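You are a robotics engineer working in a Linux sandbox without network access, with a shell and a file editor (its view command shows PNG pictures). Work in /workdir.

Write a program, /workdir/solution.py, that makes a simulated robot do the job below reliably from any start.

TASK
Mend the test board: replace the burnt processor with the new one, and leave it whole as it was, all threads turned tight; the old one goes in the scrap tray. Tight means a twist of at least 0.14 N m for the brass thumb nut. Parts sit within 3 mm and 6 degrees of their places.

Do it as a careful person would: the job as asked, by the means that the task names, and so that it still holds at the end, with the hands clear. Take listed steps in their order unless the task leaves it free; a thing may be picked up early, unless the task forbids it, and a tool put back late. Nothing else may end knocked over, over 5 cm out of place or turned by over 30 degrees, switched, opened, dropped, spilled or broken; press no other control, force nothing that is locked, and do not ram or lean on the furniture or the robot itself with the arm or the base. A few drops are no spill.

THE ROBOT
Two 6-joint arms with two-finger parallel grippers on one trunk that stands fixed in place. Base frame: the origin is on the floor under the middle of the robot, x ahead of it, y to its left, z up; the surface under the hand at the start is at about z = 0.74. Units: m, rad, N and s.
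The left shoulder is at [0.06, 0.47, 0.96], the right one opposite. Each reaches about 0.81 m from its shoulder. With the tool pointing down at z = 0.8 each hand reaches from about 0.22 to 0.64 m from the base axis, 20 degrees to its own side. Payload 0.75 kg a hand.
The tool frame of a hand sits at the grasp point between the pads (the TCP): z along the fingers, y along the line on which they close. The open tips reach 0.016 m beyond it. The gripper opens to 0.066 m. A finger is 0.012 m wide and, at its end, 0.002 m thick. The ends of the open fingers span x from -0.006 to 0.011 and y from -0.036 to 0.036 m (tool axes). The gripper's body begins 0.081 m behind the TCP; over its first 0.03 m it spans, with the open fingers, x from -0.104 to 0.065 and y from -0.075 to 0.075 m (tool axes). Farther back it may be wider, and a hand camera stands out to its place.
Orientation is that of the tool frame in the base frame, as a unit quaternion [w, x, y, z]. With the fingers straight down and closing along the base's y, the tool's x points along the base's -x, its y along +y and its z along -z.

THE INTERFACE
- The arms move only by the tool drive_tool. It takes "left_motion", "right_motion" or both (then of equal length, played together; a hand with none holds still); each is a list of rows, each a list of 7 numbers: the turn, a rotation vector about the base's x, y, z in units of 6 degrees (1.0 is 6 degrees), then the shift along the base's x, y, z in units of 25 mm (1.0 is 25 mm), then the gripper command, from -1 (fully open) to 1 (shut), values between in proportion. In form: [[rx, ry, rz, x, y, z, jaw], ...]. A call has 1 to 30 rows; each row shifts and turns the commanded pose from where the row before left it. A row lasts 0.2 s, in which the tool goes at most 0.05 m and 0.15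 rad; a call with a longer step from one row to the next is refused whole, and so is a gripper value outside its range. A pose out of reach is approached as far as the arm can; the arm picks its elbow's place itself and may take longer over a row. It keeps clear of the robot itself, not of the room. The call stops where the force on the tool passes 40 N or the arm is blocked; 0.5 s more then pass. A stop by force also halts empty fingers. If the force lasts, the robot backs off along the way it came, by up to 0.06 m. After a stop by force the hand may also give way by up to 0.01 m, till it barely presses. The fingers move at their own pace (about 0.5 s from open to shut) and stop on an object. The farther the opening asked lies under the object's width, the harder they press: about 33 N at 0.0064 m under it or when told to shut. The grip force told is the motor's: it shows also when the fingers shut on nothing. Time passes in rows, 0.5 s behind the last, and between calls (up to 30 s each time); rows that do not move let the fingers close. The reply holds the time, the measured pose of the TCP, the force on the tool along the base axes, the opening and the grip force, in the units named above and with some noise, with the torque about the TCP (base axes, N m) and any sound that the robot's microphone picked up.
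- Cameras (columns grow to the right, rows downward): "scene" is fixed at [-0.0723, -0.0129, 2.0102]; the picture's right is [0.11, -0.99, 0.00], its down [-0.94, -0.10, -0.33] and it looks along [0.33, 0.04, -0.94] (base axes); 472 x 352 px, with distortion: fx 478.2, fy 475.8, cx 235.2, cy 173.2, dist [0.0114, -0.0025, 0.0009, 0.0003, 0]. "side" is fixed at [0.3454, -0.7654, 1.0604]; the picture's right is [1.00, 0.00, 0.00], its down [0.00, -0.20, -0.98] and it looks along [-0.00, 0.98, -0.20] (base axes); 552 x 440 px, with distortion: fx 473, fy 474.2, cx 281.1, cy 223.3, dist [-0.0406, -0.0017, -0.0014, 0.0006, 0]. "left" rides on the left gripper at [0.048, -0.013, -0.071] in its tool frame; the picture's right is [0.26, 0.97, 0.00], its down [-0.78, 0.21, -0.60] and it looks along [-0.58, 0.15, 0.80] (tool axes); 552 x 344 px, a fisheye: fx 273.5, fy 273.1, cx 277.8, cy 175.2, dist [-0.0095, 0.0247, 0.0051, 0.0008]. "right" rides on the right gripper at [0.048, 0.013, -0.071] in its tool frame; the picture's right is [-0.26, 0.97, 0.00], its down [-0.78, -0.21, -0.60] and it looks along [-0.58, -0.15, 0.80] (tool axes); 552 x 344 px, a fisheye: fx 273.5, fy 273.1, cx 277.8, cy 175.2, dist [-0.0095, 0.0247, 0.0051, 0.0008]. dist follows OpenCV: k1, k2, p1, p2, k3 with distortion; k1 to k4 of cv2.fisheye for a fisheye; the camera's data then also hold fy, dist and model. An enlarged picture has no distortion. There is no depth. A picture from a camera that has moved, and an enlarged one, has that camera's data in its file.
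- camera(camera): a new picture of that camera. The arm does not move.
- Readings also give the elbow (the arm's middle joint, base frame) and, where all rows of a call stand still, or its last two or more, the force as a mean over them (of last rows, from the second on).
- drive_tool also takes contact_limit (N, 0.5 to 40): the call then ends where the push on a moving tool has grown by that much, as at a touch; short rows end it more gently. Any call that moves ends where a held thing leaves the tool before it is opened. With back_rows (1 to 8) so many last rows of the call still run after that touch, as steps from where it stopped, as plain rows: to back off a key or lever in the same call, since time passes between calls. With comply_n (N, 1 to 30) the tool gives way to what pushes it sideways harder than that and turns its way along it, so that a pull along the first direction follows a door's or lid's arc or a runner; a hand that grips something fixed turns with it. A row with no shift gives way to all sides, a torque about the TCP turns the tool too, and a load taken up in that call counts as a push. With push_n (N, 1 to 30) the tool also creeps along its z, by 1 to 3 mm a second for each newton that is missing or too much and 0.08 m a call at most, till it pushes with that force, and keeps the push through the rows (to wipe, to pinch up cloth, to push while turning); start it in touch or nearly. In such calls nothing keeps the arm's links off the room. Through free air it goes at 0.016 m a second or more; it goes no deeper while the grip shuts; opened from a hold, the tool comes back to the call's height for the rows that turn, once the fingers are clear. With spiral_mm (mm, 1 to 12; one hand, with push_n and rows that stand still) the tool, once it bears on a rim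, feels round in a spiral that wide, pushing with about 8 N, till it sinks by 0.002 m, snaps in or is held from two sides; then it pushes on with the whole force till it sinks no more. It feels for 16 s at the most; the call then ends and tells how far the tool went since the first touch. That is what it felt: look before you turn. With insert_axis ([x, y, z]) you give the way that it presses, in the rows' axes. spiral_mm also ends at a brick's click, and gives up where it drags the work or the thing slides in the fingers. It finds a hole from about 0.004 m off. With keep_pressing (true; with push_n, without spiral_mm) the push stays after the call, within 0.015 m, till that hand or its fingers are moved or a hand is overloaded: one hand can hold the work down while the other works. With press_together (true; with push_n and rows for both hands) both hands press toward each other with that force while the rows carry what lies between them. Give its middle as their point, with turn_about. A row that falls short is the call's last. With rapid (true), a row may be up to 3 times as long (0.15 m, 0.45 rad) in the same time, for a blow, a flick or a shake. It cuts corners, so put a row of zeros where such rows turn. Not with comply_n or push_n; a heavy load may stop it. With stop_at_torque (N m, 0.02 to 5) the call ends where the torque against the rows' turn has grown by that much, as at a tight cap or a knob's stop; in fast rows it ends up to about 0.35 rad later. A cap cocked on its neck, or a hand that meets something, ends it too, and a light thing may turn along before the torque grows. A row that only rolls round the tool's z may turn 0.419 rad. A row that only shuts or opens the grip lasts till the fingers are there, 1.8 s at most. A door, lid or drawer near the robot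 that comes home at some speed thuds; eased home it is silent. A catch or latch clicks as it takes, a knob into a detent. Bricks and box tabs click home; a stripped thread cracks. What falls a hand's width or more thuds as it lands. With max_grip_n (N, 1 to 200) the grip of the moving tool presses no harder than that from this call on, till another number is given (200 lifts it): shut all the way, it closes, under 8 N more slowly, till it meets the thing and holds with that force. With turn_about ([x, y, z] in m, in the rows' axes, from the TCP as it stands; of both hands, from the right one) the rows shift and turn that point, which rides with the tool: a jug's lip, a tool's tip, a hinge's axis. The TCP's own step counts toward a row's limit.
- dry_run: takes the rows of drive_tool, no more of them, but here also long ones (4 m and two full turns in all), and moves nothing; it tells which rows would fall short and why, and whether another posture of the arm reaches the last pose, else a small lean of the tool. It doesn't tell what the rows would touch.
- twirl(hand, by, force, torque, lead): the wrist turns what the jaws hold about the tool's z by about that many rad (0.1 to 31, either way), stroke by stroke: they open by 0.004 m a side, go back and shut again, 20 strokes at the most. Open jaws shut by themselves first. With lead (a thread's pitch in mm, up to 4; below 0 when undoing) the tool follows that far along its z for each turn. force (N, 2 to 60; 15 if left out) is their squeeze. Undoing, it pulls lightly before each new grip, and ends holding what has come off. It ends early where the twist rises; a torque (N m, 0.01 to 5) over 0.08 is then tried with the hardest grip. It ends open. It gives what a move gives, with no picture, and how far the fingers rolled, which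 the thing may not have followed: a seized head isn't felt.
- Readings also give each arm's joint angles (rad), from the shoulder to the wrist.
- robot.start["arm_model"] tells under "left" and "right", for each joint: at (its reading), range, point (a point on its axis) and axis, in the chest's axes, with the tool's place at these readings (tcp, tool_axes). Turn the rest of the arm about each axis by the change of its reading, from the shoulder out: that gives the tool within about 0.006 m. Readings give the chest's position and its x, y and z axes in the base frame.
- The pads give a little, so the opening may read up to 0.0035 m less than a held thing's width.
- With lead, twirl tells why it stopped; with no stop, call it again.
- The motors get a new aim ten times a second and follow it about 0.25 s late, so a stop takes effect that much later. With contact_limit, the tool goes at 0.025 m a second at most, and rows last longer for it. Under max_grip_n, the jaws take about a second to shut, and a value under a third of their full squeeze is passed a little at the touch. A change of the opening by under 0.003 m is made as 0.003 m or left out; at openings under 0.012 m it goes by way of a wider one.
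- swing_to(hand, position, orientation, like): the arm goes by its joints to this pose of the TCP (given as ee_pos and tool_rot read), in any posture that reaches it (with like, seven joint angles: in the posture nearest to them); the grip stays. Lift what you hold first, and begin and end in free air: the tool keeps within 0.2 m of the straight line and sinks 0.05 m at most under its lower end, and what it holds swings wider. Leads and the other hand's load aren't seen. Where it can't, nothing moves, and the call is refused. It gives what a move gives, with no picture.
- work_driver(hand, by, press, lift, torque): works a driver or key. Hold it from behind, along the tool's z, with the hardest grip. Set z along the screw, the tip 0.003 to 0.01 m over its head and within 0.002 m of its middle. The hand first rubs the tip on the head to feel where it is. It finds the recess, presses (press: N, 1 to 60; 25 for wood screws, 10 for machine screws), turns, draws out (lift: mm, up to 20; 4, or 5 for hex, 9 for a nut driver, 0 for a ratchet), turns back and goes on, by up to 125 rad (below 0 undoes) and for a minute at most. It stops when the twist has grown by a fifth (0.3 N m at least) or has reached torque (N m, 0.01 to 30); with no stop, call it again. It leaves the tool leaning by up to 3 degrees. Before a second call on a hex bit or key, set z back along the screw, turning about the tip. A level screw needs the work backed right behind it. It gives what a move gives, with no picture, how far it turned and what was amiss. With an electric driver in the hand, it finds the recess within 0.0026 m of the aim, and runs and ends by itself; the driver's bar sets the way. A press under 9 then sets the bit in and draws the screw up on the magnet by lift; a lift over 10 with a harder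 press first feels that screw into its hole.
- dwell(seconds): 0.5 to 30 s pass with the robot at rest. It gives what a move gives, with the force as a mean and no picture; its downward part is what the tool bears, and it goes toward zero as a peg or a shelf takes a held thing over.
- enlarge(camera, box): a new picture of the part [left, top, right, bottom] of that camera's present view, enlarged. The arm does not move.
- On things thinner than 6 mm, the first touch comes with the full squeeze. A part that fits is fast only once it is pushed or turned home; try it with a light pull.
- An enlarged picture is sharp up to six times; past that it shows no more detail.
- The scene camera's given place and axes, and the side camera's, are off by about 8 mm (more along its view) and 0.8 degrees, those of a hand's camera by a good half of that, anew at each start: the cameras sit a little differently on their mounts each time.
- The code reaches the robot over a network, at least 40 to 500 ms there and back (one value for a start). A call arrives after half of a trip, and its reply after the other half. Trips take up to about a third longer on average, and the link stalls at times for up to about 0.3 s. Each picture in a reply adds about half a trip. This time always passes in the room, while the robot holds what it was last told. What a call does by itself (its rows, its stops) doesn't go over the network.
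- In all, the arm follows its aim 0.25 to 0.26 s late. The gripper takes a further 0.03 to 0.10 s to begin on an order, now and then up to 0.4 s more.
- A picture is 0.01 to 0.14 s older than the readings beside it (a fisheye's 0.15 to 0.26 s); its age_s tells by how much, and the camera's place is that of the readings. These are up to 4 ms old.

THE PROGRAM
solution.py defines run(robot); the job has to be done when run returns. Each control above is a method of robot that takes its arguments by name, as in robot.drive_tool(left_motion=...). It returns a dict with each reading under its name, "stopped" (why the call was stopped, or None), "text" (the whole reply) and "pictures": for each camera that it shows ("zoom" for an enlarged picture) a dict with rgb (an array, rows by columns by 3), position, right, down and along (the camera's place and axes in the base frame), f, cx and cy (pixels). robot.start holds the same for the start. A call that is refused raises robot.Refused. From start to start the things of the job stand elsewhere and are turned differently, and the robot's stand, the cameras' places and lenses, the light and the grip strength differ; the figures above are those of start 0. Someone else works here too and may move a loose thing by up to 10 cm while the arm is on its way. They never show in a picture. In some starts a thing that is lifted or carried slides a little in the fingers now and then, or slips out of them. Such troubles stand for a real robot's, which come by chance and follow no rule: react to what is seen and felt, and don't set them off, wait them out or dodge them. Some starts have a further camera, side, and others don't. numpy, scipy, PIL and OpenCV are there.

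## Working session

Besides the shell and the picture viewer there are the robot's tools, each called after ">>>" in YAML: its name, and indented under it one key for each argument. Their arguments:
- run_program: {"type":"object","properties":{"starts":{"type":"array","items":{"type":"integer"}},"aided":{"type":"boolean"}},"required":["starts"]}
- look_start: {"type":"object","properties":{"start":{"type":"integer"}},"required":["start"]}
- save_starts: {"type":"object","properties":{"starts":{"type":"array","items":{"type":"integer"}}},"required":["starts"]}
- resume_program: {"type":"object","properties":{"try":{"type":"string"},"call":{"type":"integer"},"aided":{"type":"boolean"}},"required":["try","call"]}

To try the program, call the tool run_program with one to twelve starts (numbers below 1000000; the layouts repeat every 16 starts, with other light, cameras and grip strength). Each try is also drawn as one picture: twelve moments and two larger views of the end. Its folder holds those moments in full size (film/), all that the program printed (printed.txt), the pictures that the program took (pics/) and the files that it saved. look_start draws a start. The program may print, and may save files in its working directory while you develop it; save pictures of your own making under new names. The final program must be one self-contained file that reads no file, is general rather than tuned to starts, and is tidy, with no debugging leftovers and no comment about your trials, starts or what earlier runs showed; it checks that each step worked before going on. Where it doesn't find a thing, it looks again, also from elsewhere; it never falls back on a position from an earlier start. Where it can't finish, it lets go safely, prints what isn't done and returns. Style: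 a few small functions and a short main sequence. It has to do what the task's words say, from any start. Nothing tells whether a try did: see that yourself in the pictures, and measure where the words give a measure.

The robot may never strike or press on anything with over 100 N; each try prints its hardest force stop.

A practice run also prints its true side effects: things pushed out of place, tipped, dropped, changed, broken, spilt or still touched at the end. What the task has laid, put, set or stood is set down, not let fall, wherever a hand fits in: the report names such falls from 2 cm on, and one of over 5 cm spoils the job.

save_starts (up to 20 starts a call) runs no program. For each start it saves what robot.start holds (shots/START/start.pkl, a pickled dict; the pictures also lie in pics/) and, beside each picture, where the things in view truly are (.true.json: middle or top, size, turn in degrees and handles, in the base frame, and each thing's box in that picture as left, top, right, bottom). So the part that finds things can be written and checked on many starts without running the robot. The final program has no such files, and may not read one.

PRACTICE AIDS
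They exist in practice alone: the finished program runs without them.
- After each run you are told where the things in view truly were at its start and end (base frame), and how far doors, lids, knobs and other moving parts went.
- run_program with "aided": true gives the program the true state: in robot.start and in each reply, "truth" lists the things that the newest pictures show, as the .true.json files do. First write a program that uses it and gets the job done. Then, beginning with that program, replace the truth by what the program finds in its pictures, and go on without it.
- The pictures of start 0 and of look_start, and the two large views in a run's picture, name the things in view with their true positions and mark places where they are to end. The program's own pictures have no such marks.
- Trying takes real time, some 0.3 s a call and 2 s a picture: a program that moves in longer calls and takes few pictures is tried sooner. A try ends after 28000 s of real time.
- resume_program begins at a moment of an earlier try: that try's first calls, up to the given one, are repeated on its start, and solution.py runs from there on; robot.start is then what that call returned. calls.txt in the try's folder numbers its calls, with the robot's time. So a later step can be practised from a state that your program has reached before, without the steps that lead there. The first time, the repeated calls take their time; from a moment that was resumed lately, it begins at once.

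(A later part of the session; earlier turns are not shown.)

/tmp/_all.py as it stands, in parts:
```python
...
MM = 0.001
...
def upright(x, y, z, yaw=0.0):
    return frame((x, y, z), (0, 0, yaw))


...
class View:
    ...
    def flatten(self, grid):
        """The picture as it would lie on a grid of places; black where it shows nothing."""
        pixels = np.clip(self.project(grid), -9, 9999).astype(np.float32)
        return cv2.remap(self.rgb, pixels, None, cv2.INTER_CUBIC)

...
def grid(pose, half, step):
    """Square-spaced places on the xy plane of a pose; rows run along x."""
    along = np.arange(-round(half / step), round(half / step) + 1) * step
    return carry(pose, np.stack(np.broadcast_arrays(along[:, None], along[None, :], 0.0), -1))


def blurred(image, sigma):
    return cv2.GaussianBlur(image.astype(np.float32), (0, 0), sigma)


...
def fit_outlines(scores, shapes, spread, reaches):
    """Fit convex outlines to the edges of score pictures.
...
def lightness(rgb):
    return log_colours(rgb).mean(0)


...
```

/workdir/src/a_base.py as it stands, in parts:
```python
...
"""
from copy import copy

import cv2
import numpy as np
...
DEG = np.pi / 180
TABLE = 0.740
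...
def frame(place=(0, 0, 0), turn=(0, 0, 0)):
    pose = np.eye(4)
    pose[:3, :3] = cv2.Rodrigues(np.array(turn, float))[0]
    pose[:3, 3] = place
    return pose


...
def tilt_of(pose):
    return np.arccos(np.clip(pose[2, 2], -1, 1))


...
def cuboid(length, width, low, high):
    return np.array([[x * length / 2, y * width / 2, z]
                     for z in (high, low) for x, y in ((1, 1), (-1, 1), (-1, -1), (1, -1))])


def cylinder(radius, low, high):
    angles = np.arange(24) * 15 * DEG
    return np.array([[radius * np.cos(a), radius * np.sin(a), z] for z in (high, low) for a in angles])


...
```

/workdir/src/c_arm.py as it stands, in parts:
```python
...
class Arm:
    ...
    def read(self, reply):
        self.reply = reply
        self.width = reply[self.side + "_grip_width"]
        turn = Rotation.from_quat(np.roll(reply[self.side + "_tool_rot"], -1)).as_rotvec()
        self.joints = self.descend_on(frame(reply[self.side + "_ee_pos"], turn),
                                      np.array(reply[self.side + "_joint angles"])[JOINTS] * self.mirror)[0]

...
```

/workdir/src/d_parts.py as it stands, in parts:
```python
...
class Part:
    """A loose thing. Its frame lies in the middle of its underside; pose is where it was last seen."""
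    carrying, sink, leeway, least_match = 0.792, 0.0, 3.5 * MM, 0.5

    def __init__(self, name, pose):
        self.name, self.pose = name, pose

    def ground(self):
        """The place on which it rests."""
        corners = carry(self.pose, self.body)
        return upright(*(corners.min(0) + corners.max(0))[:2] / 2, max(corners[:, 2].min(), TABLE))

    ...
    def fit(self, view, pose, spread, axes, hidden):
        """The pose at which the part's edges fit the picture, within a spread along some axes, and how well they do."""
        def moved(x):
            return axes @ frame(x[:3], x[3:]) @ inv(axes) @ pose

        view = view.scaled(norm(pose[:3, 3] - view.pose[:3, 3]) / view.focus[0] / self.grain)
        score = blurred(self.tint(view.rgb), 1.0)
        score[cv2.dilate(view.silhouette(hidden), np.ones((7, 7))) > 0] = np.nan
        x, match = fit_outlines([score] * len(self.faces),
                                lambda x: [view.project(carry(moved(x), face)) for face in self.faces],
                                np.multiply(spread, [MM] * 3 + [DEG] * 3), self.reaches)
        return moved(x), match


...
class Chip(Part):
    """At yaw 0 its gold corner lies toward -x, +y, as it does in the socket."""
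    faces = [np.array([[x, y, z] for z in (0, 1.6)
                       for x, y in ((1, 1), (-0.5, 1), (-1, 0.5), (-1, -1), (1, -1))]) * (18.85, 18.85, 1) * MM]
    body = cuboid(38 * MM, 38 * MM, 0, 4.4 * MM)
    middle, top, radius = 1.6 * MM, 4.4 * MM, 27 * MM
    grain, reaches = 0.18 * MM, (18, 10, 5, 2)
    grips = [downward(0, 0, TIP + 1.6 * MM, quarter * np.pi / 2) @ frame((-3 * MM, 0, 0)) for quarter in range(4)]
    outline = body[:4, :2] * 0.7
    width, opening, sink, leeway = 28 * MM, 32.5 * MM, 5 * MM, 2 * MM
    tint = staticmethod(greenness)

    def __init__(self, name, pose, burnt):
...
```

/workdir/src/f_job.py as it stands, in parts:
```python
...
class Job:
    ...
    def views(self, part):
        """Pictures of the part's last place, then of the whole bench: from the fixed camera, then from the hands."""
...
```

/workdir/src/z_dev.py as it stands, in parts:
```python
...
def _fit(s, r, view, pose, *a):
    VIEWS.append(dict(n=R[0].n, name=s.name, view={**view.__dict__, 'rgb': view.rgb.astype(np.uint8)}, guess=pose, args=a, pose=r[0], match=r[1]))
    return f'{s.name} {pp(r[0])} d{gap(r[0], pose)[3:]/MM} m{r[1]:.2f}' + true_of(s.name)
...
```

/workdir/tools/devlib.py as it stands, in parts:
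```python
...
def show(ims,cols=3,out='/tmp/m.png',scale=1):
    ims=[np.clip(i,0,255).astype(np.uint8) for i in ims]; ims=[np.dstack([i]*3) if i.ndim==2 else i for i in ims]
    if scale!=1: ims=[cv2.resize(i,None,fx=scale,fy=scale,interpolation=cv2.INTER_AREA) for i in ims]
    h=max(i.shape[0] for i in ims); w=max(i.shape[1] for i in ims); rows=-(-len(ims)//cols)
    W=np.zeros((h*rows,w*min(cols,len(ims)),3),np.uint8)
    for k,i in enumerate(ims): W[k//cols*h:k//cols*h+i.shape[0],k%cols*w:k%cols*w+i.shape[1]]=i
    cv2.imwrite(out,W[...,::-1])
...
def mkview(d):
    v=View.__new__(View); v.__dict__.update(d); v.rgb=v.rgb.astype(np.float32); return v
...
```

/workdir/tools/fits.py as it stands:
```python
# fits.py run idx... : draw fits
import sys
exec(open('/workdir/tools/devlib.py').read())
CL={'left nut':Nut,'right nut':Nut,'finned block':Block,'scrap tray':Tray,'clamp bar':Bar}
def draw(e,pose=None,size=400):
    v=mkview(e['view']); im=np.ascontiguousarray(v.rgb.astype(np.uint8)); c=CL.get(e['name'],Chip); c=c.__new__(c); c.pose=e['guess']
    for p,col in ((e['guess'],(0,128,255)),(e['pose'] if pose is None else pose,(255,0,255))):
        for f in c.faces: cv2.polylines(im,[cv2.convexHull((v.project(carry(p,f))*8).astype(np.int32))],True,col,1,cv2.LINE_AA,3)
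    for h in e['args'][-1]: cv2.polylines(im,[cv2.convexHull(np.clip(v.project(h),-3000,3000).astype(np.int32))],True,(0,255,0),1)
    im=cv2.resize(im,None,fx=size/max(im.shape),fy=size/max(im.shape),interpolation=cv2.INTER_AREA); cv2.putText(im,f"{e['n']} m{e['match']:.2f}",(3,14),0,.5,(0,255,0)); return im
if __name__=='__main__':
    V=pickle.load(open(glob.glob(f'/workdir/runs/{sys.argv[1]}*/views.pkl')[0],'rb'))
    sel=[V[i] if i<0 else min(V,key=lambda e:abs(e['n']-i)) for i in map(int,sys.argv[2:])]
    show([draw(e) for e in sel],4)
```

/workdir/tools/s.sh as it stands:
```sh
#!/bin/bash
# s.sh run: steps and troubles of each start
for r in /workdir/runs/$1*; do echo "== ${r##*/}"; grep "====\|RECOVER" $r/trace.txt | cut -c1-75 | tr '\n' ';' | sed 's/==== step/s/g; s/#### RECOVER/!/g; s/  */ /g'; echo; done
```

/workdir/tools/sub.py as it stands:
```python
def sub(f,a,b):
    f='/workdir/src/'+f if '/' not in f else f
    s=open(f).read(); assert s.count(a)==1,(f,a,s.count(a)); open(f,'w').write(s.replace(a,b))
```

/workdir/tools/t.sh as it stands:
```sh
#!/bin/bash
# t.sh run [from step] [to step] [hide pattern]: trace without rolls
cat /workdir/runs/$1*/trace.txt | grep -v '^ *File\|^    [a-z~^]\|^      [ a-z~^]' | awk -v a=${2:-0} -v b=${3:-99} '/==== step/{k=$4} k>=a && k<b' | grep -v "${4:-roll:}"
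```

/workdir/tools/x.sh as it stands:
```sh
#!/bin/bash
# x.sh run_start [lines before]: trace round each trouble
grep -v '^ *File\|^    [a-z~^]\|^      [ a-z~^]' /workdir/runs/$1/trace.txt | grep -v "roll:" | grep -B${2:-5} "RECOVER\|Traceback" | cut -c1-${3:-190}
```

```bash
cd /workdir && tools/s.sh 046; for s in 7 14 11; do echo "=== $s"; grep -B3 "RECOVER something" runs/046_start$s/trace.txt | grep "sink:" | cut -c1-330; done
```

```text
== 046_start10
 0 s 0; 33 s 1; 166 s 2; 213 ! something is in the way at the right nut; 377 s 3; 434 s 4; 510 ! the burnt processor is not as it should be; 634 s 5; 688 s 6; 751 s 7; 815 ! the left nut does not catch its thread; 991 s 8;1048 ! the right nut does not catch its thread;1150 ! something is in the way at the right nut;1258 ! something is in the way at the right nut;1466 s 9;1541 s 10;1609 s 11;1641 ! the right nut is not as it should be;1670 ! the right nut is not as it should be;1707 ! the right nut is not as it should be;1727 ! something is in the way at the right nut;1751 ! something is in the way at the right nut;1795 ! stopped in row 2 (right hand): the force on the tool pass; tr(f's {k}'); job.persist(step);
== 046_start11
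 0 s 0; 37 s 1; 157 s 2; 208 ! something is in the way at the right nut; 363 s 3; 414 s 4; 530 s 5; 593 s 6; 669 s 7; 805 s 8; 863 ! something is in the way at the right nut; 963 ! the right nut does not catch its thread;1147 s 9;1167 ! something is in the way at the right nut;1195 ! something is in the way at the right nut;1266 s 10;1331 s 11;1390 s 12;
== 046_start13
 0 s 0; 34 s 1; 166 s 2; 299 s 3; 336 ! stopped in row 5 (left hand): the held thing left the too; 391 s 4; 458 s 5; 513 s 6; 518 ! there is no room for the finned block; 520 ! there is no room for the finned block; 522 ! there is no room for the finned block; 524 ! there is no room for the finned block; 526 ! there is no room for the finned block; 528 ! there is no room for the finned block; tr(f's {k}'); job.persist(step);
== 046_start14
 0 s 0; 33 s 1; 163 s 2; 300 s 3; 352 s 4; 403 ! something is in the way at the burnt processor; 493 s 5; 620 s 6; 689 s 7; 845 s 8;1005 s 9;1068 s 10;1121 s 11;1172 s 12;
== 046_start15
 0 s 0; 33 s 1; 164 s 2; 299 s 3; 352 s 4; 415 s 5; 467 s 6; 537 s 7; 687 s 8; 839 s 9; 909 s 10; 977 s 11;1042 s 12;
== 046_start3
 0 s 0; 33 s 1; 172 s 2; 311 s 3; 369 s 4; 418 ! stopped in row 5 (left hand): the held thing left the too; 427 s 5; 483 s 6; 557 s 7; 691 s 8; 710 ! the right nut is not as it should be; 974 s 9;1043 s 10;1100 s 11;1157 s 12;
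== 046_start7
 0 s 0; 35 s 1; 161 s 2; 302 s 3; 352 s 4; 410 ! something is in the way at the burnt processor; 513 s 5; 551 ! stopped in row 9 (left hand): the held thing left the too; 580 ! something is in the way at the new processor; 618 ! something is in the way at the new processor; 647 ! something is in the way at the new processor; 677 ! something is in the way at the new processor; 705 ! something is in the way at the new processor; tr(f's {k}'); job.persist(step);
== 046_start8
 0 s 0; 33 s 1; 169 s 2; 315 s 3; 367 s 4; 428 s 5; 483 s 6; 552 s 7; 684 s 8; 825 s 9; 896 s 10; 958 s 11;1009 s 12;
=== 7
 410 sink: -1.1,1.6,9.4 -1.3,1.6,10.2 -1.8,2.1,7.6 -1.1,1.6,7.7 -0.5,1.2,8.0 F-3.8
 580 sink: 0.6,-0.5,11.1 0.6,-0.6,10.9 0.6,-0.7,10.8 0.5,-0.6,10.6 F8.5
 618 sink: -0.3,0.3,11.2 -0.0,0.2,10.4 0.1,0.1,10.3 0.1,-0.0,10.2 F9.7
 647 sink: 0.1,-0.5,15.4 -0.5,0.4,12.6 -0.9,0.5,9.7 -0.8,0.0,9.5 -0.6,-0.1,9.4 -0.5,-0.3,9.3 F13.5
 677 sink: 0.2,-0.5,13.0 0.6,-0.8,11.7 -0.8,-0.6,10.5 -0.8,-0.6,9.9 -0.7,-0.8,9.8 F11.5
 705 sink: 0.7,-0.8,14.8 0.5,-0.3,12.2 0.3,0.1,10.8 0.4,0.1,10.5 0.4,-0.0,10.5 F8.3
=== 14
 403 sink: 0.1,-0.6,9.9 -0.1,-0.4,9.7 -2.1,3.1,5.5 -0.0,0.1,8.5 F-3.5
=== 11
 208 sink: 0.0,-0.3,20.6 0.0,-0.2,20.9 -0.7,-1.3,18.2 -0.5,-1.1,17.8 -1.4,-1.2,16.6 -1.3,-1.2,16.8 F-2.8
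 863 sink: -0.8,-0.9,13.2 -0.8,-0.8,13.5 -0.7,-1.0,13.3 F-3.1
1167 sink: -0.6,-0.4,19.8 -0.6,-0.3,20.4 -2.3,-3.7,19.7 F-3.4
1195 sink: -0.1,-0.9,22.3 -4.4,-5.5,20.3 -1.7,-2.5,23.7 F-1.6
```

```bash
cd /workdir && cat tools/l.py tools/cmd.py; tools/t.sh 046_start14 4 5 | head -12 | cut -c1-200; python3 tools/l.py 046_start14 left 390 404; python3 tools/l.py 046_start11 right 1184 1196
```

```text
import sys,pickle,numpy as np
np.set_printoptions(precision=3,suppress=True,linewidth=200)
L=pickle.load(open(f'/workdir/runs/{sys.argv[1]}/log.pkl','rb')); s=sys.argv[2]
for n,name,kw,r in L:
    if int(sys.argv[3])<=n<=int(sys.argv[4]) and s+'_ee_pos' in r:
        rows=np.array(kw.get(s+'_motion',[[0]*7]))
        print(n,name[:5],len(rows),np.round(rows[:,:6].sum(0)*[6,6,6,25,25,25],1),r[s+'_ee_pos'],r[s+'_force'],np.array(r[s+'_joint angles'])[[0,1,3,4,5,6]],r[s+'_grip_width'])
exec(open('/workdir/tools/devlib.py').read())
import sys
def series(run,side):
    class R: pass
    s=int(run.split('start')[1]); r=R(); r.start=pickle.load(open(f'/workdir/shots/{s}/start.pkl','rb')); h=Hand(r,side,Bench(r))
    L=pickle.load(open(f'/workdir/runs/{run}/log.pkl','rb')); P=None; out=[]
    for n,name,kw,rep in L:
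        if name=='swing_to' and kw['hand']==side: P=frame(kw['position'],Rotation.from_quat(np.roll(kw['orientation'],-1)).as_rotvec()); rows=np.zeros((0,7))
        elif name=='drive_tool' and side+'_motion' in kw and P is not None:
            rows=np.array(kw[side+'_motion'])
            for row in rows: P=nudged(P,row[3:6]*.025,row[:3]*6*DEG)
        else: continue
        h.read(rep); aim=h.descend_on(P,h.joints)[0]; J=h.chain(h.joints)[1]
        tau=J.T@np.r_[rep[side+'_torque'],rep[side+'_force']]
        out.append(dict(n=n,name=name,rows=rows,q=h.joints,aim=aim,tau=tau,J=J,w=h.width,z=rep[side+'_ee_pos'][2]))
    return h,out
if __name__=='__main__':
    h,S=series(sys.argv[1],sys.argv[2])
    for e in S:
        if int(sys.argv[3])<=e['n']<=int(sys.argv[4]): print(e['n'],e['name'][:2],len(e['rows']),'z%.1f'%(e['z']*1000),np.round(e['q'][1:3],3),'aim-q',np.round((e['aim']-e['q'])*1000).astype(int),'tau',e['tau'])
 352 ==== step 4
 356 find: scrap tray [  25.5 -200.5    0. ] y-90.0 t0.0 T:(25,-200,0 y0 t0)
 357 find: burnt processor [ 0.  0. 19.] y-0.0 t0.0 T:(0,0,19 y0 t0)
 358 find: burnt processor [ 0.  0. 19.] y0.8 t0.0 T:(0,0,19 y0 t0)
 359 set_aside: burnt processor [-143.5   -6.     0. ] y-0.0 t0.0
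 365 fit: burnt processor [ 0.2 -0.1 20.1] y0.1 t0.4 d[-0.2  0.1  1.1] m0.90 T:(0,0,19 y0 t0)
 371 fit: burnt processor [ 0.1 -0.1 19.6] y0.1 t0.1 d[-0.1 -0.1 -0.5] m0.77 T:(0,0,19 y0 t0)
 380 sink: -0.4,0.5,10.8 -0.5,0.7,8.6 -0.8,0.7,6.3 -0.3,0.7,4.5 -0.3,0.7,4.5 -0.3,0.7,4.5 F12.5
 380 lower: l [-0.2 -2.4 36.8] y-90.3 t179.4 F[-5.8  7.1 12.5] w32.3 g1.7 off [-0.3  0.7 -0.5]
 382 close_on: l [ 0.3 -2.7 37.1] y-90.0 t179.4 F[ 1.1 -0.6  9.7] w27.9 g32.8
 384 fit: burnt processor [ 0.5 -0.8 49.2] y-0.3 t0.4 d[ 0.4 -1.3 -1.9] m0.95 T:(0,0,51 y0 t0)
 384 check_hold: [ 1.2  0.4 19.4] tilt [-0.1  0.6]
391 drive 1 [-1.  -0.5 -0.   1.3 -2.8 17.9] [0.4217, -0.0752, 0.8187] [2.4, -4.7, -5.7] [ 1.004  1.059  0.675 -0.068  1.065 -0.597] 0.0279
393 drive 1 [  0.7   0.7  -0.5  -0.1  -1.7 -26.5] [0.4239, -0.0804, 0.8169] [-6.5, 10.4, 2.1] [ 1.004  1.072  0.658 -0.063  1.047 -0.606] 0.0279
394 swing 1 [0 0 0 0 0 0] [0.4239, -0.0808, 0.8167] [-0.4, -1.5, -1.3] [ 1.004  1.079  0.648 -0.061  1.054 -0.607] 0.0279
395 dwell 1 [0 0 0 0 0 0] [0.4237, -0.0802, 0.8156] [9.7, -14.8, -1.3] [ 1.004  1.077  0.653 -0.063  1.049 -0.607] 0.0279
398 drive 5 [  0.7   0.8  -0.1   0.8   0.2 -49.5] [0.4237, -0.0809, 0.7758] [-9.9, 13.9, 2.2] [ 1.002  1.15   0.641 -0.058  1.    -0.609] 0.0279
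400 drive 1 [-1.3 -0.8 -0.3  0.9 -3.9 18.3] [0.4242, -0.0817, 0.7745] [6.3, -9.0, -5.3] [ 1.002  1.152  0.641 -0.058  0.991 -0.609] 0.0279
401 drive 1 [ 0.1  0.  -0.1 -0.1  0.3 -2.2] [0.424, -0.0815, 0.7743] [14.7, -22.0, -5.9] [ 1.002  1.152  0.642 -0.058  0.99  -0.609] 0.0279
402 drive 1 [ 0.7  0.5  0.  -1.4  2.3 -3.2] [0.422, -0.0779, 0.7701] [5.4, -9.3, -5.5] [ 1.002  1.148  0.66  -0.059  0.991 -0.609] 0.0279
403 drive 1 [-0.7 -0.5 -0.   1.5 -2.2 -0.9] [0.424, -0.081, 0.7731] [10.2, -17.9, -3.5] [ 1.002  1.148  0.654 -0.059  0.981 -0.609] 0.0279
404 drive 8 [-0.9 -0.7  0.4  0.3  0.5 55. ] [0.4241, -0.0805, 0.8189] [5.3, -9.4, -6.3] [ 1.002  1.072  0.654 -0.059  1.049 -0.613] 0.0279
1184 drive 1 [-0.2  0.2  0.  -0.5 -0.4  2.6] [0.4621, 0.0007, 0.818] [3.5, 5.7, 1.1] [ 0.871  1.061  0.641 -0.021  1.285 -2.901] 0.0354
1185 drive 1 [-0.2  0.2  0.  -0.5 -0.5  2.6] [0.4611, -0.0006, 0.8176] [-0.2, -0.2, -0.9] [ 0.871  1.061  0.641 -0.021  1.293 -2.901] 0.0354
1186 drive 1 [ 0.1 -0.   0.   0.3  0.5  3. ] [0.4608, -0.0007, 0.8217] [-10.3, -12.5, -1.1] [ 0.871  1.061  0.625 -0.021  1.312 -2.901] 0.0354
1187 drive 1 [ 0.2 -0.2  0.   0.6  0.7  0.2] [0.461, -0.0005, 0.8223] [-9.5, -11.6, -1.4] [ 0.871  1.063  0.623 -0.021  1.312 -2.901] 0.0354
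1188 drive 1 [ 0.2 -0.1 -0.   0.5  0.5  0.1] [0.4624, 0.0014, 0.8264] [-6.1, -6.6, 1.2] [ 0.871  1.063  0.609 -0.021  1.318 -2.901] 0.0354
1189 drive 1 [-0.2  0.1 -0.  -0.6 -1.  -4.1] [0.4621, 0.0008, 0.8208] [6.7, 7.3, 2.1] [ 0.871  1.061  0.63  -0.021  1.297 -2.901] 0.0354
1190 drive 1 [-0.1  0.1  0.  -0.4 -0.5 -0.1] [0.4613, -0.0001, 0.8188] [-3.4, -4.5, -0.4] [ 0.871  1.061  0.637 -0.021  1.295 -2.901] 0.0354
1191 drive 1 [ 0.  -0.   0.   0.2  0.2  2. ] [0.4609, -0.0008, 0.819] [-8.9, -12.0, -0.9] [ 0.871  1.063  0.634 -0.021  1.304 -2.901] 0.0354
1192 drive 1 [ 0.2 -0.1  0.   0.5  0.7  1.9] [0.4613, 0.0003, 0.8232] [-11.7, -13.7, -0.1] [ 0.871  1.063  0.62  -0.021  1.312 -2.901] 0.0354
1193 drive 1 [ 1.2 -1.1  0.3  0.9  1.  12.3] [0.4615, -0.0006, 0.8222] [17.0, 20.0, -3.8] [ 0.871  1.04   0.668 -0.024  1.274 -2.901] 0.0354
1194 drive 1 [-1.5  1.2 -0.1 -4.  -4.8 -3.2] [0.4573, -0.0053, 0.8203] [3.3, 3.0, -4.6] [ 0.871  1.038  0.674 -0.023  1.299 -2.901] 0.0354
1195 drive 1 [ 1.1 -0.8 -0.   3.1  3.9 -1.1] [0.46, -0.0022, 0.8236] [-4.8, -4.9, -1.6] [ 0.871  1.038  0.663 -0.023  1.292 -2.901] 0.0354
1196 drive 1 [0. 0. 0. 0. 0. 0.] [0.4601, -0.002, 0.824] [-4.3, -4.3, -1.7] [ 0.871  1.038  0.663 -0.023  1.292 -2.901] 0.0354
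```

```bash
cd /workdir && tools/t.sh 046_start10 11 12 | grep -v Traceback | sed 's/ T:(0,60[^)]*)//' | cut -c1-210 | head -60; python3 tools/fits.py 046_start10 1615 1621 1641 1670 1707 510
```

```text
1609 ==== step 11
1618 fit: right nut [  0.7 -60.4  66.1] y-0.1 t173.7 d[1.6 1.  7.6] m0.95 (0,-60,38 y141 t0)
1624 fit: right nut [  0.1 -60.5  65.5] y-0.3 t174.7 d[-0.7 -0.1 -0.6] m0.81 (0,-60,38 y141 t0)
1633 trim: 9 calls, miss [-0.4  0.4  1.2]
1635 sink: -3.9,1.8,4.3 -2.7,1.9,6.5 F-3.8
1635 lower: r [ -4.3 -60.1  90.3] y-144.8 t171.3 F[-3.6 -4.3 -3.8] w35.1 g0.0 off [-2.7  1.9  1.5]
1641 fit: right nut [ -0.  -60.1  68.3] y-0.0 t0.2 d[-0.  -0.1  2.7] m0.31 (0,-60,38 y141 t0)
1641    xx regrip: the right nut is not as it should be
1641 #### RECOVER the right nut is not as it should be
1650 fit: right nut [  0.1 -60.9  66. ] y-0.0 t178.3 d[ -6.5  -0.7 -20.5] m0.83 (0,-60,38 y141 t0)
1656 fit: right nut [ -0.2 -60.8  66.4] y-0.5 t178.5 d[-0.2  0.1  0.4] m0.80 (0,-60,38 y141 t0)
1663 sink: -4.4,2.7,0.4 F-3.3
1663 lower: r [ -6.  -59.2  85.1] y-144.8 t171.8 F[15.1 16.9 -3.3] w34.0 g0.0 off [-4.4  2.7 -4.6]
1670 fit: right nut [ -0.  -59.9  67.7] y-0.0 t0.3 d[-0.   0.1  1.3] m0.24 (0,-60,38 y141 t0)
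1670    xx regrip: the right nut is not as it should be
1670 #### RECOVER the right nut is not as it should be
1680 fit: right nut [ -0.1 -61.   66.3] y0.2 t179.0 d[ -7.2  -0.5 -21.1] m0.82 (0,-60,38 y141 t0)
1686 fit: right nut [ -0.  -60.7  66.9] y0.4 t179.0 d[0.1 0.2 0.5] m0.81 (0,-60,38 y141 t0)
1699 trim: 13 calls, miss [-0.2 -0.1 -2.3]
1700 sink: -4.7,3.0,-0.4 F-2.9
1700 lower: r [ -6.3 -59.   84.7] y-144.7 t172.1 F[18.1 21.1 -2.9] w34.0 g0.1 off [-4.7  3.  -5.4]
1707 fit: right nut [ -0.1 -59.8  69.4] y0.1 t0.4 d[-0.1  0.2  2.6] m0.26 (0,-60,38 y141 t0)
1707    xx regrip: the right nut is not as it should be
1707 #### RECOVER the right nut is not as it should be
1717 fit: right nut [ -0.1 -60.9  66.7] y0.1 t179.2 d[ -7.9  -0.9 -21.2] m0.80 (0,-60,38 y141 t0)
1723 fit: right nut [ -0.1 -60.7  66.8] y-0.1 t179.2 d[0.  0.2 0.1] m0.80 (0,-60,38 y141 t0)
1727 sink: -1.1,6.2,13.8 F-0.6
1727    xx lower: something is in the way at the right nut
1727 #### RECOVER something is in the way at the right nut
1737 fit: right nut [ -0.3 -60.8  38. ] y-0.2 t0.7 d[-1.6  0.1 -7.7] m0.82 (0,-60,38 y141 t0)
1743 fit: right nut [ -0.2 -60.9  37.9] y-1.1 t0.3 d[ 0.1 -0.1 -0.1] m0.81 (0,-60,38 y141 t0)
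1751 sink: -4.6,3.0,21.7 -3.1,3.8,25.4 F-2.5
1751    xx lower: something is in the way at the right nut
1751 #### RECOVER something is in the way at the right nut
1760 fit: right nut [ -0.7 -60.9  37.5] y-1.1 t1.0 d[ 0.3 -0.  -0.4] m0.82 (0,-60,38 y141 t0)
1766 fit: right nut [  0.1 -60.7  38.6] y-2.0 t0.3 d[0.8 0.2 1.1] m0.94 (0,-60,38 y141 t0)
1775 trim: 9 calls, miss [0.4 0.3 0.1]
1779 sink: -5.8,0.8,9.8 -5.1,0.5,5.2 0.7,0.7,3.7 0.1,-0.1,-1.7 F0.2
1779 lower: r [ -1.4 -61.9  60.2] y-145.0 t171.8 F[2.3 2.2 0.2] w34.0 g0.1 off [ 0.1 -0.1 -1.7]
1785 fit: right nut [  0.  -60.4  38.2] y-0.1 t0.6 d[ 0.  -0.4 -0.4] m0.81 (0,-60,38 y141 t0)
1790 close_on: r [ -0.3 -61.4  63.3] y-145.3 t172.1 F[12.4 14.3  6. ] w20.0 g33.8
1790 regrip: z38.48
1794    !! [drive_tool] stopped in row 2 (right hand): the force on the tool passed its limit at 40 N (the reading
1795    xx drive: stopped in row 2 (right hand): the force on the tool passed its limit at 40 N (the readings are from after the stop); the commanded pose is now the measured one
1795 #### RECOVER stopped in row 2 (right hand): the force on the tool passed its limit at 40 N (the readings are from
<run_path>.Trouble: stopped in row 2 (right hand): the force on the tool passed its limit at 40 N (the readings are from after the stop); the commanded pose is now the measured one
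```

View /tmp/m.png

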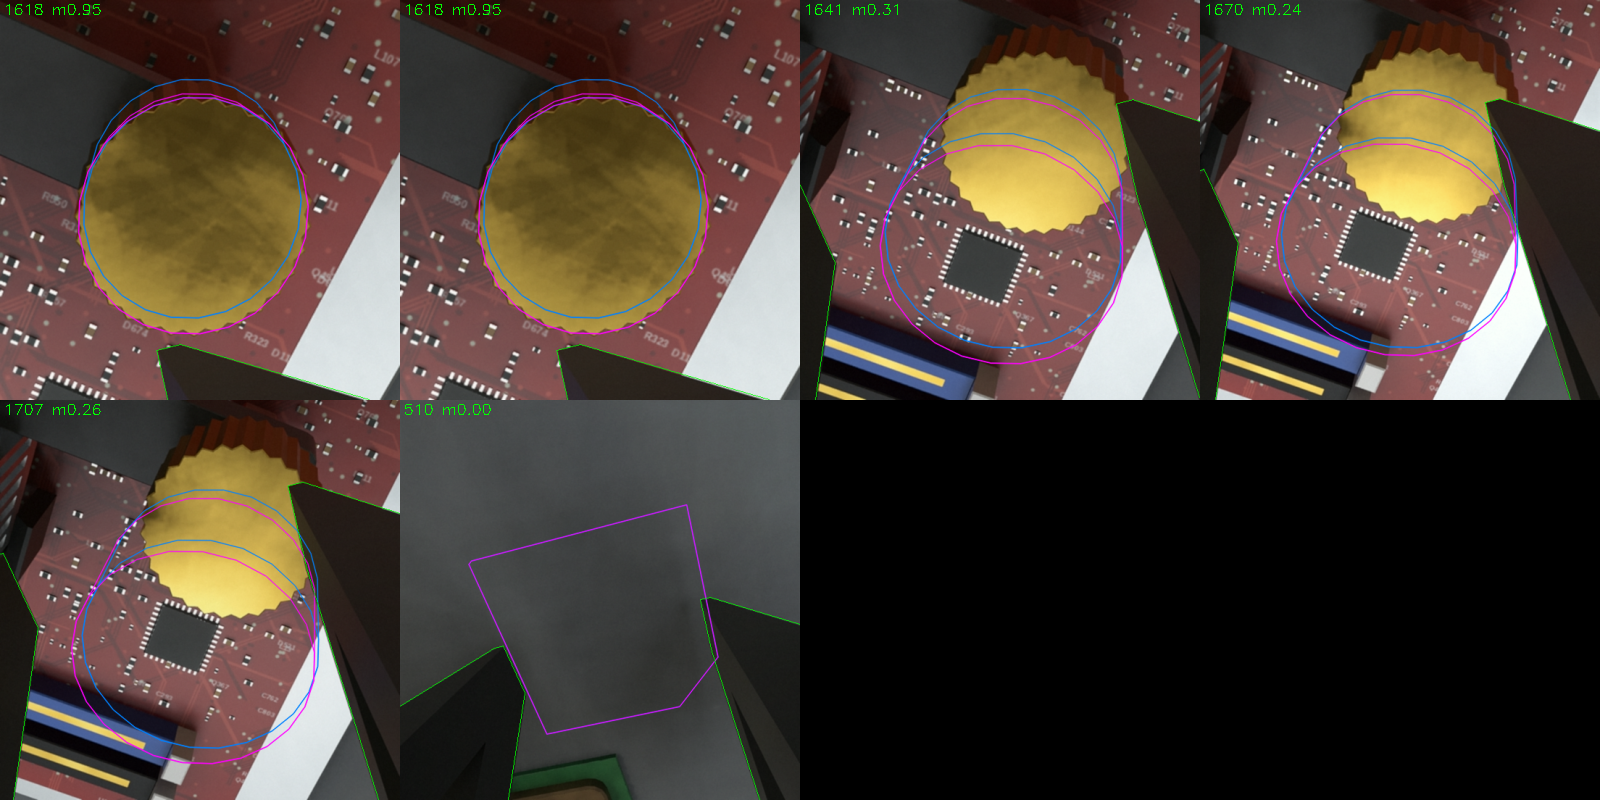

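```bash
cd /workdir && tools/t.sh 046_start7 5 6 | sed -n '1,26p' | cut -c1-170; tools/x.sh 046_start3 4 170; tools/x.sh 046_start13 4 170 | head -12; tools/t.sh 046_start13 3 4 | grep -A4 RECOVER | cut -c1-170;  python3 tools/fits.py 046_start7 560 566 595 601
```

```text
 513 ==== step 5
 514 find: new processor [-177.4 -114.9    0. ] y10.3 t0.0 T:(-178,-112,13 y10 t0)
 515 set_aside: new processor [-164.5 -189.     0. ] y-0.0 t0.0
 521 fit: new processor [-178.  -112.6   11.6] y10.5 t1.3 d[-1.5  2.6 11.6] m0.99 T:(-178,-112,13 y10 t0)
 527 fit: new processor [-177.7 -112.8   12.1] y10.5 t0.9 d[ 0.2 -0.3  0.5] m1.00 T:(-178,-112,13 y10 t0)
 539 trim: 12 calls, miss [ 0.1 -0.3 -1. ]
 545 sink: -0.4,1.0,10.4 -0.5,1.0,8.2 0.7,-1.7,7.0 0.2,-0.9,5.8 0.2,-0.9,5.7 0.2,-0.9,5.7 F11.8
 545 lower: l [-177.  -116.6   30.4] y-79.4 t179.5 F[ 2.  -3.5 11.8] w32.9 g0.1 off [ 0.2 -0.9  0.7]
 547 close_on: l [-176.9 -116.7   30.5] y-79.4 t179.4 F[ 3.  -5.1  5.4] w27.8 g33.3
 549 fit: new processor [-177.4 -111.7   50.5] y10.2 t0.6 d[ 0.3  0.2 -0. ] m0.99 T:(-177,-111,51 y10 t0)
 549 check_hold: [ 4.2  0.3 18.3] tilt [-0.7  0.3]
 550    !! [drive_tool] stopped in row 9 (left hand): the held thing left the tool; the commanded pose is now the 
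 551    xx drive: stopped in row 9 (left hand): the held thing left the tool; the commanded pose is now the measured one
 551 #### RECOVER stopped in row 9 (left hand): the held thing left the tool; the commanded pose is now the measured o
 559 find: new processor [-94.1 -65.6   0. ] y-5.0 t0.0 T:(-96,-64,0 y-4 t26)
 560 set_aside: new processor [-158.5  -34.5    0. ] y-0.0 t0.0
 566 fit: new processor [-94.8 -64.    9.2] y-5.0 t1.9 d[-2.5 -1.3  9.2] m0.83 T:(-96,-64,0 y-4 t26)
 572 fit: new processor [-94.8 -64.    6.6] y-4.9 t0.5 d[-0.   0.  -2.5] m0.51 T:(-96,-64,0 y-4 t26)
 580 sink: 0.6,-0.5,11.1 0.6,-0.6,10.9 0.6,-0.7,10.8 0.5,-0.6,10.6 F8.5
 580    xx lower: something is in the way at the new processor
 580 #### RECOVER something is in the way at the new processor
 588 find: new processor [-95.6 -64.1   6.6] y-3.4 t0.0 T:(-96,-64,0 y-2 t26)
 589 set_aside: new processor [-160.   -34.5    0. ] y-0.0 t0.0
 595 fit: new processor [-95.4 -64.2   8.3] y-2.3 t2.1 d[-0.4 -0.7  1.7] m0.83 T:(-96,-64,0 y-2 t26)
 601 fit: new processor [-95.4 -64.1   6. ] y-2.3 t0.5 d[ 0.   0.1 -2.4] m0.54 T:(-96,-64,0 y-2 t26)
 614 trim: 13 calls, miss [ 0.   0.5 -0.6]
 416 fit: burnt processor [  16.4 -192.3   59.9] y-2.1 t20.8 d[ 0. -0. -0.] m0.99 T:(16,-190,51 y-2 t21)
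 416 check_hold: [ 0.7  0.3 18.8] tilt [-0.1 -0.1]
 417    !! [drive_tool] stopped in row 5 (left hand): the held thing left the tool; the commanded pose is now the 
 418    xx drive: stopped in row 5 (left hand): the held thing left the tool; the commanded pose is now the measured one
 418 #### RECOVER stopped in row 5 (left hand): the held thing left the tool; the commanded pose is now the measured o
--
 697 find: right nut [-159.2  130.     0. ] y0.1 t0.0 T:(0,60,38 y248 t0) (-160,129,0 y160 t0)
 698 set_aside: right nut [-148.    88.5    0. ] y-0.0 t0.0
 704 fit: right nut [-160.2  129.     0.1] y0.5 t0.5 d[-1.4  1.6  0.1] m0.91 T:(0,60,38 y248 t0) (-160,129,0 y160 t0)
 710 fit: right nut [-160.2  129.     0.1] y0.5 t0.0 d[0. 0. 0.] m0.00 T:(0,60,38 y248 t0) (-163,30,-3 y262 t90)
 710 #### RECOVER the right nut is not as it should be
 333 lower: l [-0.  -3.2 55.2] y-89.9 t179.4 F[ 0.7 -0.2  4.5] w65.9 g0.1 off [-0.1  0.  -0.1]
 334 close_on: l [-0.  -3.1 54.9] y-89.9 t179.4 F[0.5 0.8 6.1] w57.3 g32.9
 335    !! [drive_tool] stopped in row 5 (left hand): the held thing left the tool; the commanded pose is now the 
 336    xx drive: stopped in row 5 (left hand): the held thing left the tool; the commanded pose is now the measured one
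 336 #### RECOVER stopped in row 5 (left hand): the held thing left the tool; the commanded pose is now the measured o
--
 513 fit: new processor [-0.4  0.3 19.3] y0.2 t0.5 d[-0.4  0.3  0.3] m0.81 T:(0,0,19 y0 t0)
 513 ==== step 6
 517 find: finned block [ 14.7 194.6   0. ] y-0.1 t0.0 T:(14,195,0 y0 t0)
 518    xx set_aside: there is no room for the finned block
 518 #### RECOVER there is no room for the finned block
 519 find: finned block [ 14.7 194.6   0. ] y-0.1 t0.0 T:(14,195,0 y0 t0)
 336 #### RECOVER stopped in row 5 (left hand): the held thing left the tool; the commanded pose is now the measured o
 343 find: finned block [-0.4  0.8 23.3] y0.3 t0.0 T:(0,0,23 y0 t0)
 344 set_aside: finned block [ 15.5 193.5   0. ] y-0.0 t0.0
 350 fit: finned block [ 0.3 -1.1 23.2] y0.3 t1.2 d[ 0.3 -0.6 -0.1] m0.91 T:(0,0,23 y0 t0)
 356 fit: finned block [ 0.1 -1.  23.3] y0.3 t1.2 d[-0.2  0.   0.1] m0.87 T:(0,0,23 y0 t0)
```

View /tmp/m.png

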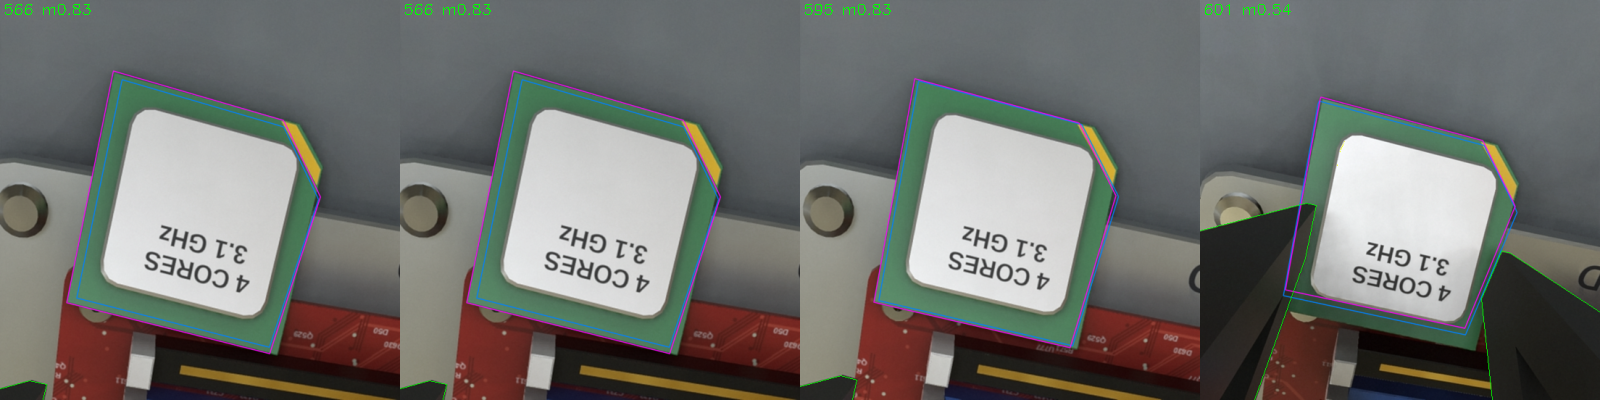

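```bash
cd /workdir && cat > tools/nutdata.py <<'E'
exec(open('/workdir/tools/devlib.py').read())
def truths(run):
    L=pickle.load(open(f'{run}/log.pkl','rb')); out={}; cur=[]; org=None
    for n,name,kw,r in L:
        t=[u for u in r.get('truth') or [] if u['name']=='brass thumb nut' and 'centre' in u]
        if t: cur=t
        if org is None:
            b=[u for u in r.get('truth') or [] if u['name']=='finned aluminium block']
            if b and n<20: org=np.array(b[0]['centre'])
        out[n]=cur
    return out,org
D=[]
for run in sorted(glob.glob('/workdir/runs/0[3-9]*')):
    if not os.path.exists(run+'/views.pkl') or not os.path.exists(run+'/log.pkl'): continue
    V=pickle.load(open(run+'/views.pkl','rb')); T,org=truths(run)
    if org is None:
        s=sorted(glob.glob(run+'/s*.pkl'))
        if not s: continue
        class U(pickle.Unpickler):
            def persistent_load(s,i): return None
        org=np.array(U(open(s[0],'rb')).load()['origin'])
        if not len(org): continue
    seen=set()
    for e in V:
        if 'nut' not in e['name'] or e['n'] in seen or not T.get(e['n']): continue
        seen.add(e['n'])
        if e['view']['pose'][2,3]<0.915: continue
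        t=min(T[e['n']],key=lambda u: norm(np.array(u['centre'])[:2]-org[:2]-e['pose'][:2,3]))
        c=np.array(t['centre'])-[org[0],org[1],0]
        if norm(c[:2]-e['pose'][:2,3])>0.02: continue
        D.append(dict(run=run.split('/')[-1],n=e['n'],view=e['view'],pose=e['pose'],c=c,tilt=t['tilt']))
pickle.dump(D,open('/tmp/nuts.pkl','wb'))
import collections; print(collections.Counter(round(d['tilt']/10)*10 for d in D))
E
python3 tools/nutdata.py; python3 - <<'E'
exec(open('/workdir/tools/devlib.py').read())
D=pickle.load(open('/tmp/nuts.pkl','rb'))
up=[d for d in D if d['tilt']<20]; ly=[d for d in D if 20<d['tilt']<150]; dn=[d for d in D if d['tilt']>150]
def tile(d):
    v=mkview(d['view']); im=v.flatten(grid(upright(*d['c'][:2],d['c'][2]+.008),.02,MM/4)); im=np.ascontiguousarray(np.clip(im,0,255).astype(np.uint8))
    face=lightness(v.flatten(grid(upright(*d['c'][:2],d['c'][2]+.0105),6*MM,MM/4))); d['f']=(blurred(face,2)-blurred(face,8)).std()
    cv2.putText(im,f"{d['run'][:3]}_{d['run'][9:]} {d['f']:.1f}",(2,12),0,.4,(0,255,0)); return im
T=[tile(d) for d in up]; o=np.argsort([-d['f'] for d in up])
show([T[i] for i in o[:16]]+[tile(d) for d in dn[:8]]+[tile(d) for d in ly[::max(1,len(ly)//16)][:16]],8)
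E
```

```text
Counter({0: 171, 90: 11, 180: 9, 10: 1})
```

View /tmp/m.png

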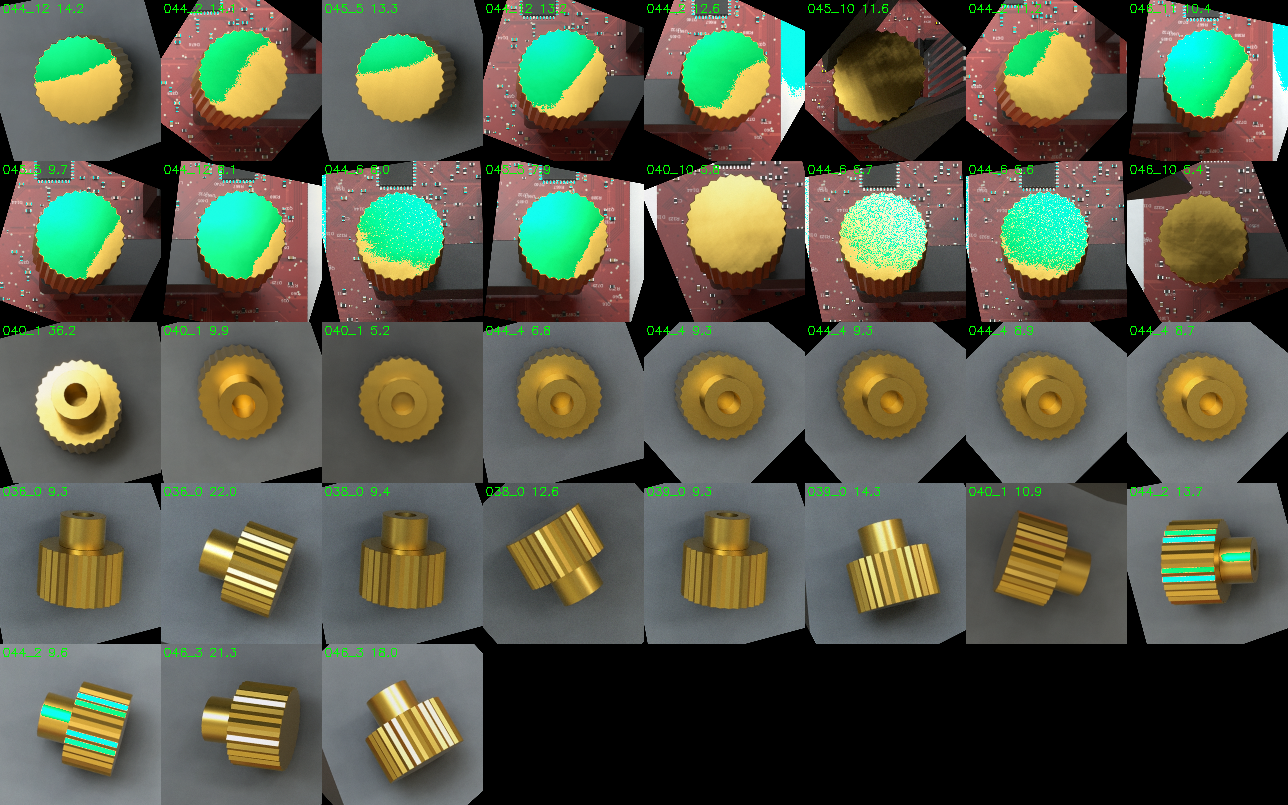

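```bash
cd /workdir && sed -i "s/'rgb': view.rgb.astype(np.uint8)/'rgb': view.rgb.clip(0, 255).astype(np.uint8)/" src/z_dev.py && python3 - <<'E'
exec(open('/workdir/tools/devlib.py').read())
D=pickle.load(open('/tmp/nuts.pkl','rb'))
R={}
rows=[]
for d in D:
    v=mkview(d['view']); r=v.rgb
    r[...,0]=np.where((r[...,0]<r[...,1]-60)&(r[...,1]>150),255,r[...,0]); r[...,1]=np.where((r[...,1]<40)&(r[...,0]<40)&(r[...,2]>150),255,r[...,1])
    f=lightness(v.flatten(grid(upright(*d['c'][:2],d['c'][2]+.0105),6*MM,MM/4)))
    g=lambda s: np.hypot(*np.gradient(blurred(f,s)))
    b=blurred(f,1)-blurred(f,3)
    feats=dict(old=(blurred(f,2)-blurred(f,8)).std(), g1=np.percentile(g(1),95), g15=np.percentile(g(1.5),95), b13=b.std(), b13p=np.percentile(abs(b),95), b14=(blurred(f,1.5)-blurred(f,4)).std())
    k='up' if d['tilt']<20 else 'ly' if d['tilt']<150 else 'dn'
    for n,x in feats.items(): R.setdefault(n,{}).setdefault(k,[]).append(x)
    if k=='up': rows.append((feats['b13'],d['run'],d['n']))
for n,x in R.items(): print(n,'up top',np.sort(x['up'])[::-1][:8],'| dn',np.sort(x['dn'])[:4],'| ly',np.sort(x['ly'])[:3])
print(sorted(rows)[::-1][:6])
E
```

```text
old up top [11.65  5.82  5.4   4.71  3.53  3.21  3.2   3.14] | dn [5.17 6.8  8.69 8.9 ] | ly [9.32 9.32 9.38]
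g1 up top [9.71 4.6  4.56 3.23 2.9  2.65 2.53 2.5 ] | dn [ 6.37 10.03 11.59 11.85] | ly [12.32 12.41 12.78]
g15 up top [7.89 3.73 3.63 2.91 2.38 2.3  2.29 2.21] | dn [4.84 7.4  9.13 9.36] | ly [8.98 8.98 9.02]
b13 up top [5.29 4.16 2.6  2.35 1.67 1.62 1.41 1.38] | dn [3.57 4.97 5.79 5.96] | ly [7.09 7.2  7.2 ]
b13p up top [10.04  4.92  4.51  3.34  3.16  2.79  2.66  2.5 ] | dn [ 7.94 10.44 11.48 11.5 ] | ly [14.41 14.41 14.43]
b14 up top [6.17 4.21 2.77 2.35 1.81 1.72 1.54 1.39] | dn [3.47 5.06 6.14 6.21] | ly [6.65 6.7  6.7 ]
[(np.float32(5.2851295), '045_start10', 322), (np.float32(4.1642056), '040_start10', 203), (np.float32(2.595495), '046_start10', 1618), (np.float32(2.3495827), '044_start10', 1306), (np.float32(1.6707969), '044_start10', 1946), (np.float32(1.6181996), '046_start11', 225)]
```

```bash
cd /workdir && python3 - <<'E'
exec(open('/workdir/tools/sub.py').read())
sub('d_parts.py','''        x, match = fit_outlines([score] * len(self.faces),''','''        x, match = fit_outlines([sign * score for sign, _ in zip(cycle(self.signs), self.faces)],''')
sub('d_parts.py','''    carrying, sink, leeway, least_match = 0.792, 0.0, 3.5 * MM, 0.5
''','''    carrying, sink, leeway, least_match, signs = 0.792, 0.0, 3.5 * MM, 0.5, [1]
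''')
sub('d_parts.py','''    faces = [np.array([[x, y, z] for z in (0, 1.6)
                       for x, y in ((1, 1), (-0.5, 1), (-1, 0.5), (-1, -1), (1, -1))]) * (18.85, 18.85, 1) * MM]
''','''    rim = np.array([[x, y, z] for z in (0, 1.6)
                    for x, y in ((1, 1), (-0.5, 1), (-1, 0.5), (-1, -1), (1, -1))]) * (18.85, 18.85, 1) * MM
    lid = np.concatenate([cylinder(3 * MM, 1.6 * MM, 4.1 * MM)[::2] + corner for corner in cuboid(22 * MM, 22 * MM, 0, 0)[:4]])
    faces, signs = [rim, lid], [1, -1]
''')
sub('a_base.py','from copy import copy\n','from copy import copy\nfrom itertools import cycle\n')
E
cat > /tmp/t1.py <<'E'
exec(open('/workdir/tools/fits.py').read().split("if __name__")[0])
import time
def get(run,n): 
    V=pickle.load(open(f'/workdir/runs/{run}/views.pkl','rb')); return [e for e in V if e['n']==n][0]
ims=[]
for run,n in (('046_start7',521),('046_start7',566),('046_start7',572),('045_start3',552),('046_start14',365),('046_start14',371),('046_start14',384),('046_start7',549)):
    e=get(run,n); v=mkview(e['view']); c=Chip('c',e['guess'],False); g=e['guess']
    res=[]; t=time.time()
    for turn in ((0,0,0),(.4,0,0),(-.4,0,0),(0,.4,0),(0,-.4,0)):
        p,m=c.fit(v,g@frame(turn=turn),(5,5,10,8,8,4),g,e['args'][-1]); res.append((m,p))
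    print(run,n,'%.1fs'%(time.time()-t),' | '.join(f'm{m:.2f} t{tilt_of(p)/DEG:.0f} z{(p[2,3]-TABLE)/MM:.1f}' for m,p in res))
    m,p=max(res,key=lambda r:r[0]); e['match']=m; ims.append(draw(e,p))
show(ims,4)
E
python3 /tmp/t1.py
```

```text
046_start7 521 0.3s m0.60 t1 z12.0 | m0.62 t4 z13.2 | m0.64 t12 z15.1 | m0.67 t11 z15.3 | m0.64 t11 z12.5
046_start7 566 0.3s m0.66 t15 z12.0 | m0.69 t21 z10.5 | m0.67 t24 z11.2 | m0.43 t10 z11.8 | m0.62 t24 z10.8
046_start7 572 0.3s m0.62 t17 z11.2 | m0.61 t17 z11.2 | m0.65 t24 z13.2 | m0.60 t14 z11.2 | m0.68 t34 z11.7
045_start3 552 0.3s m0.54 t25 z8.3 | m0.55 t27 z9.5 | m0.39 t27 z5.6 | m0.50 t27 z9.0 | m0.49 t25 z8.2
046_start14 365 0.3s m0.69 t6 z21.7 | m0.72 t3 z22.4 | m0.65 t10 z21.9 | m0.64 t9 z22.3 | m0.61 t9 z20.1
046_start14 371 0.3s m0.68 t1 z23.0 | m0.64 t4 z23.0 | m0.64 t1 z23.1 | m0.66 t1 z23.1 | m0.70 t1 z22.9
046_start14 384 0.3s m0.60 t3 z50.9 | m0.62 t7 z54.8 | m0.54 t8 z49.6 | m0.59 t8 z50.6 | m0.46 t7 z50.0
046_start7 549 0.3s m0.70 t3 z51.6 | m0.75 t3 z52.5 | m0.71 t1 z51.3 | m0.70 t3 z51.6 | m0.62 t5 z50.6
```

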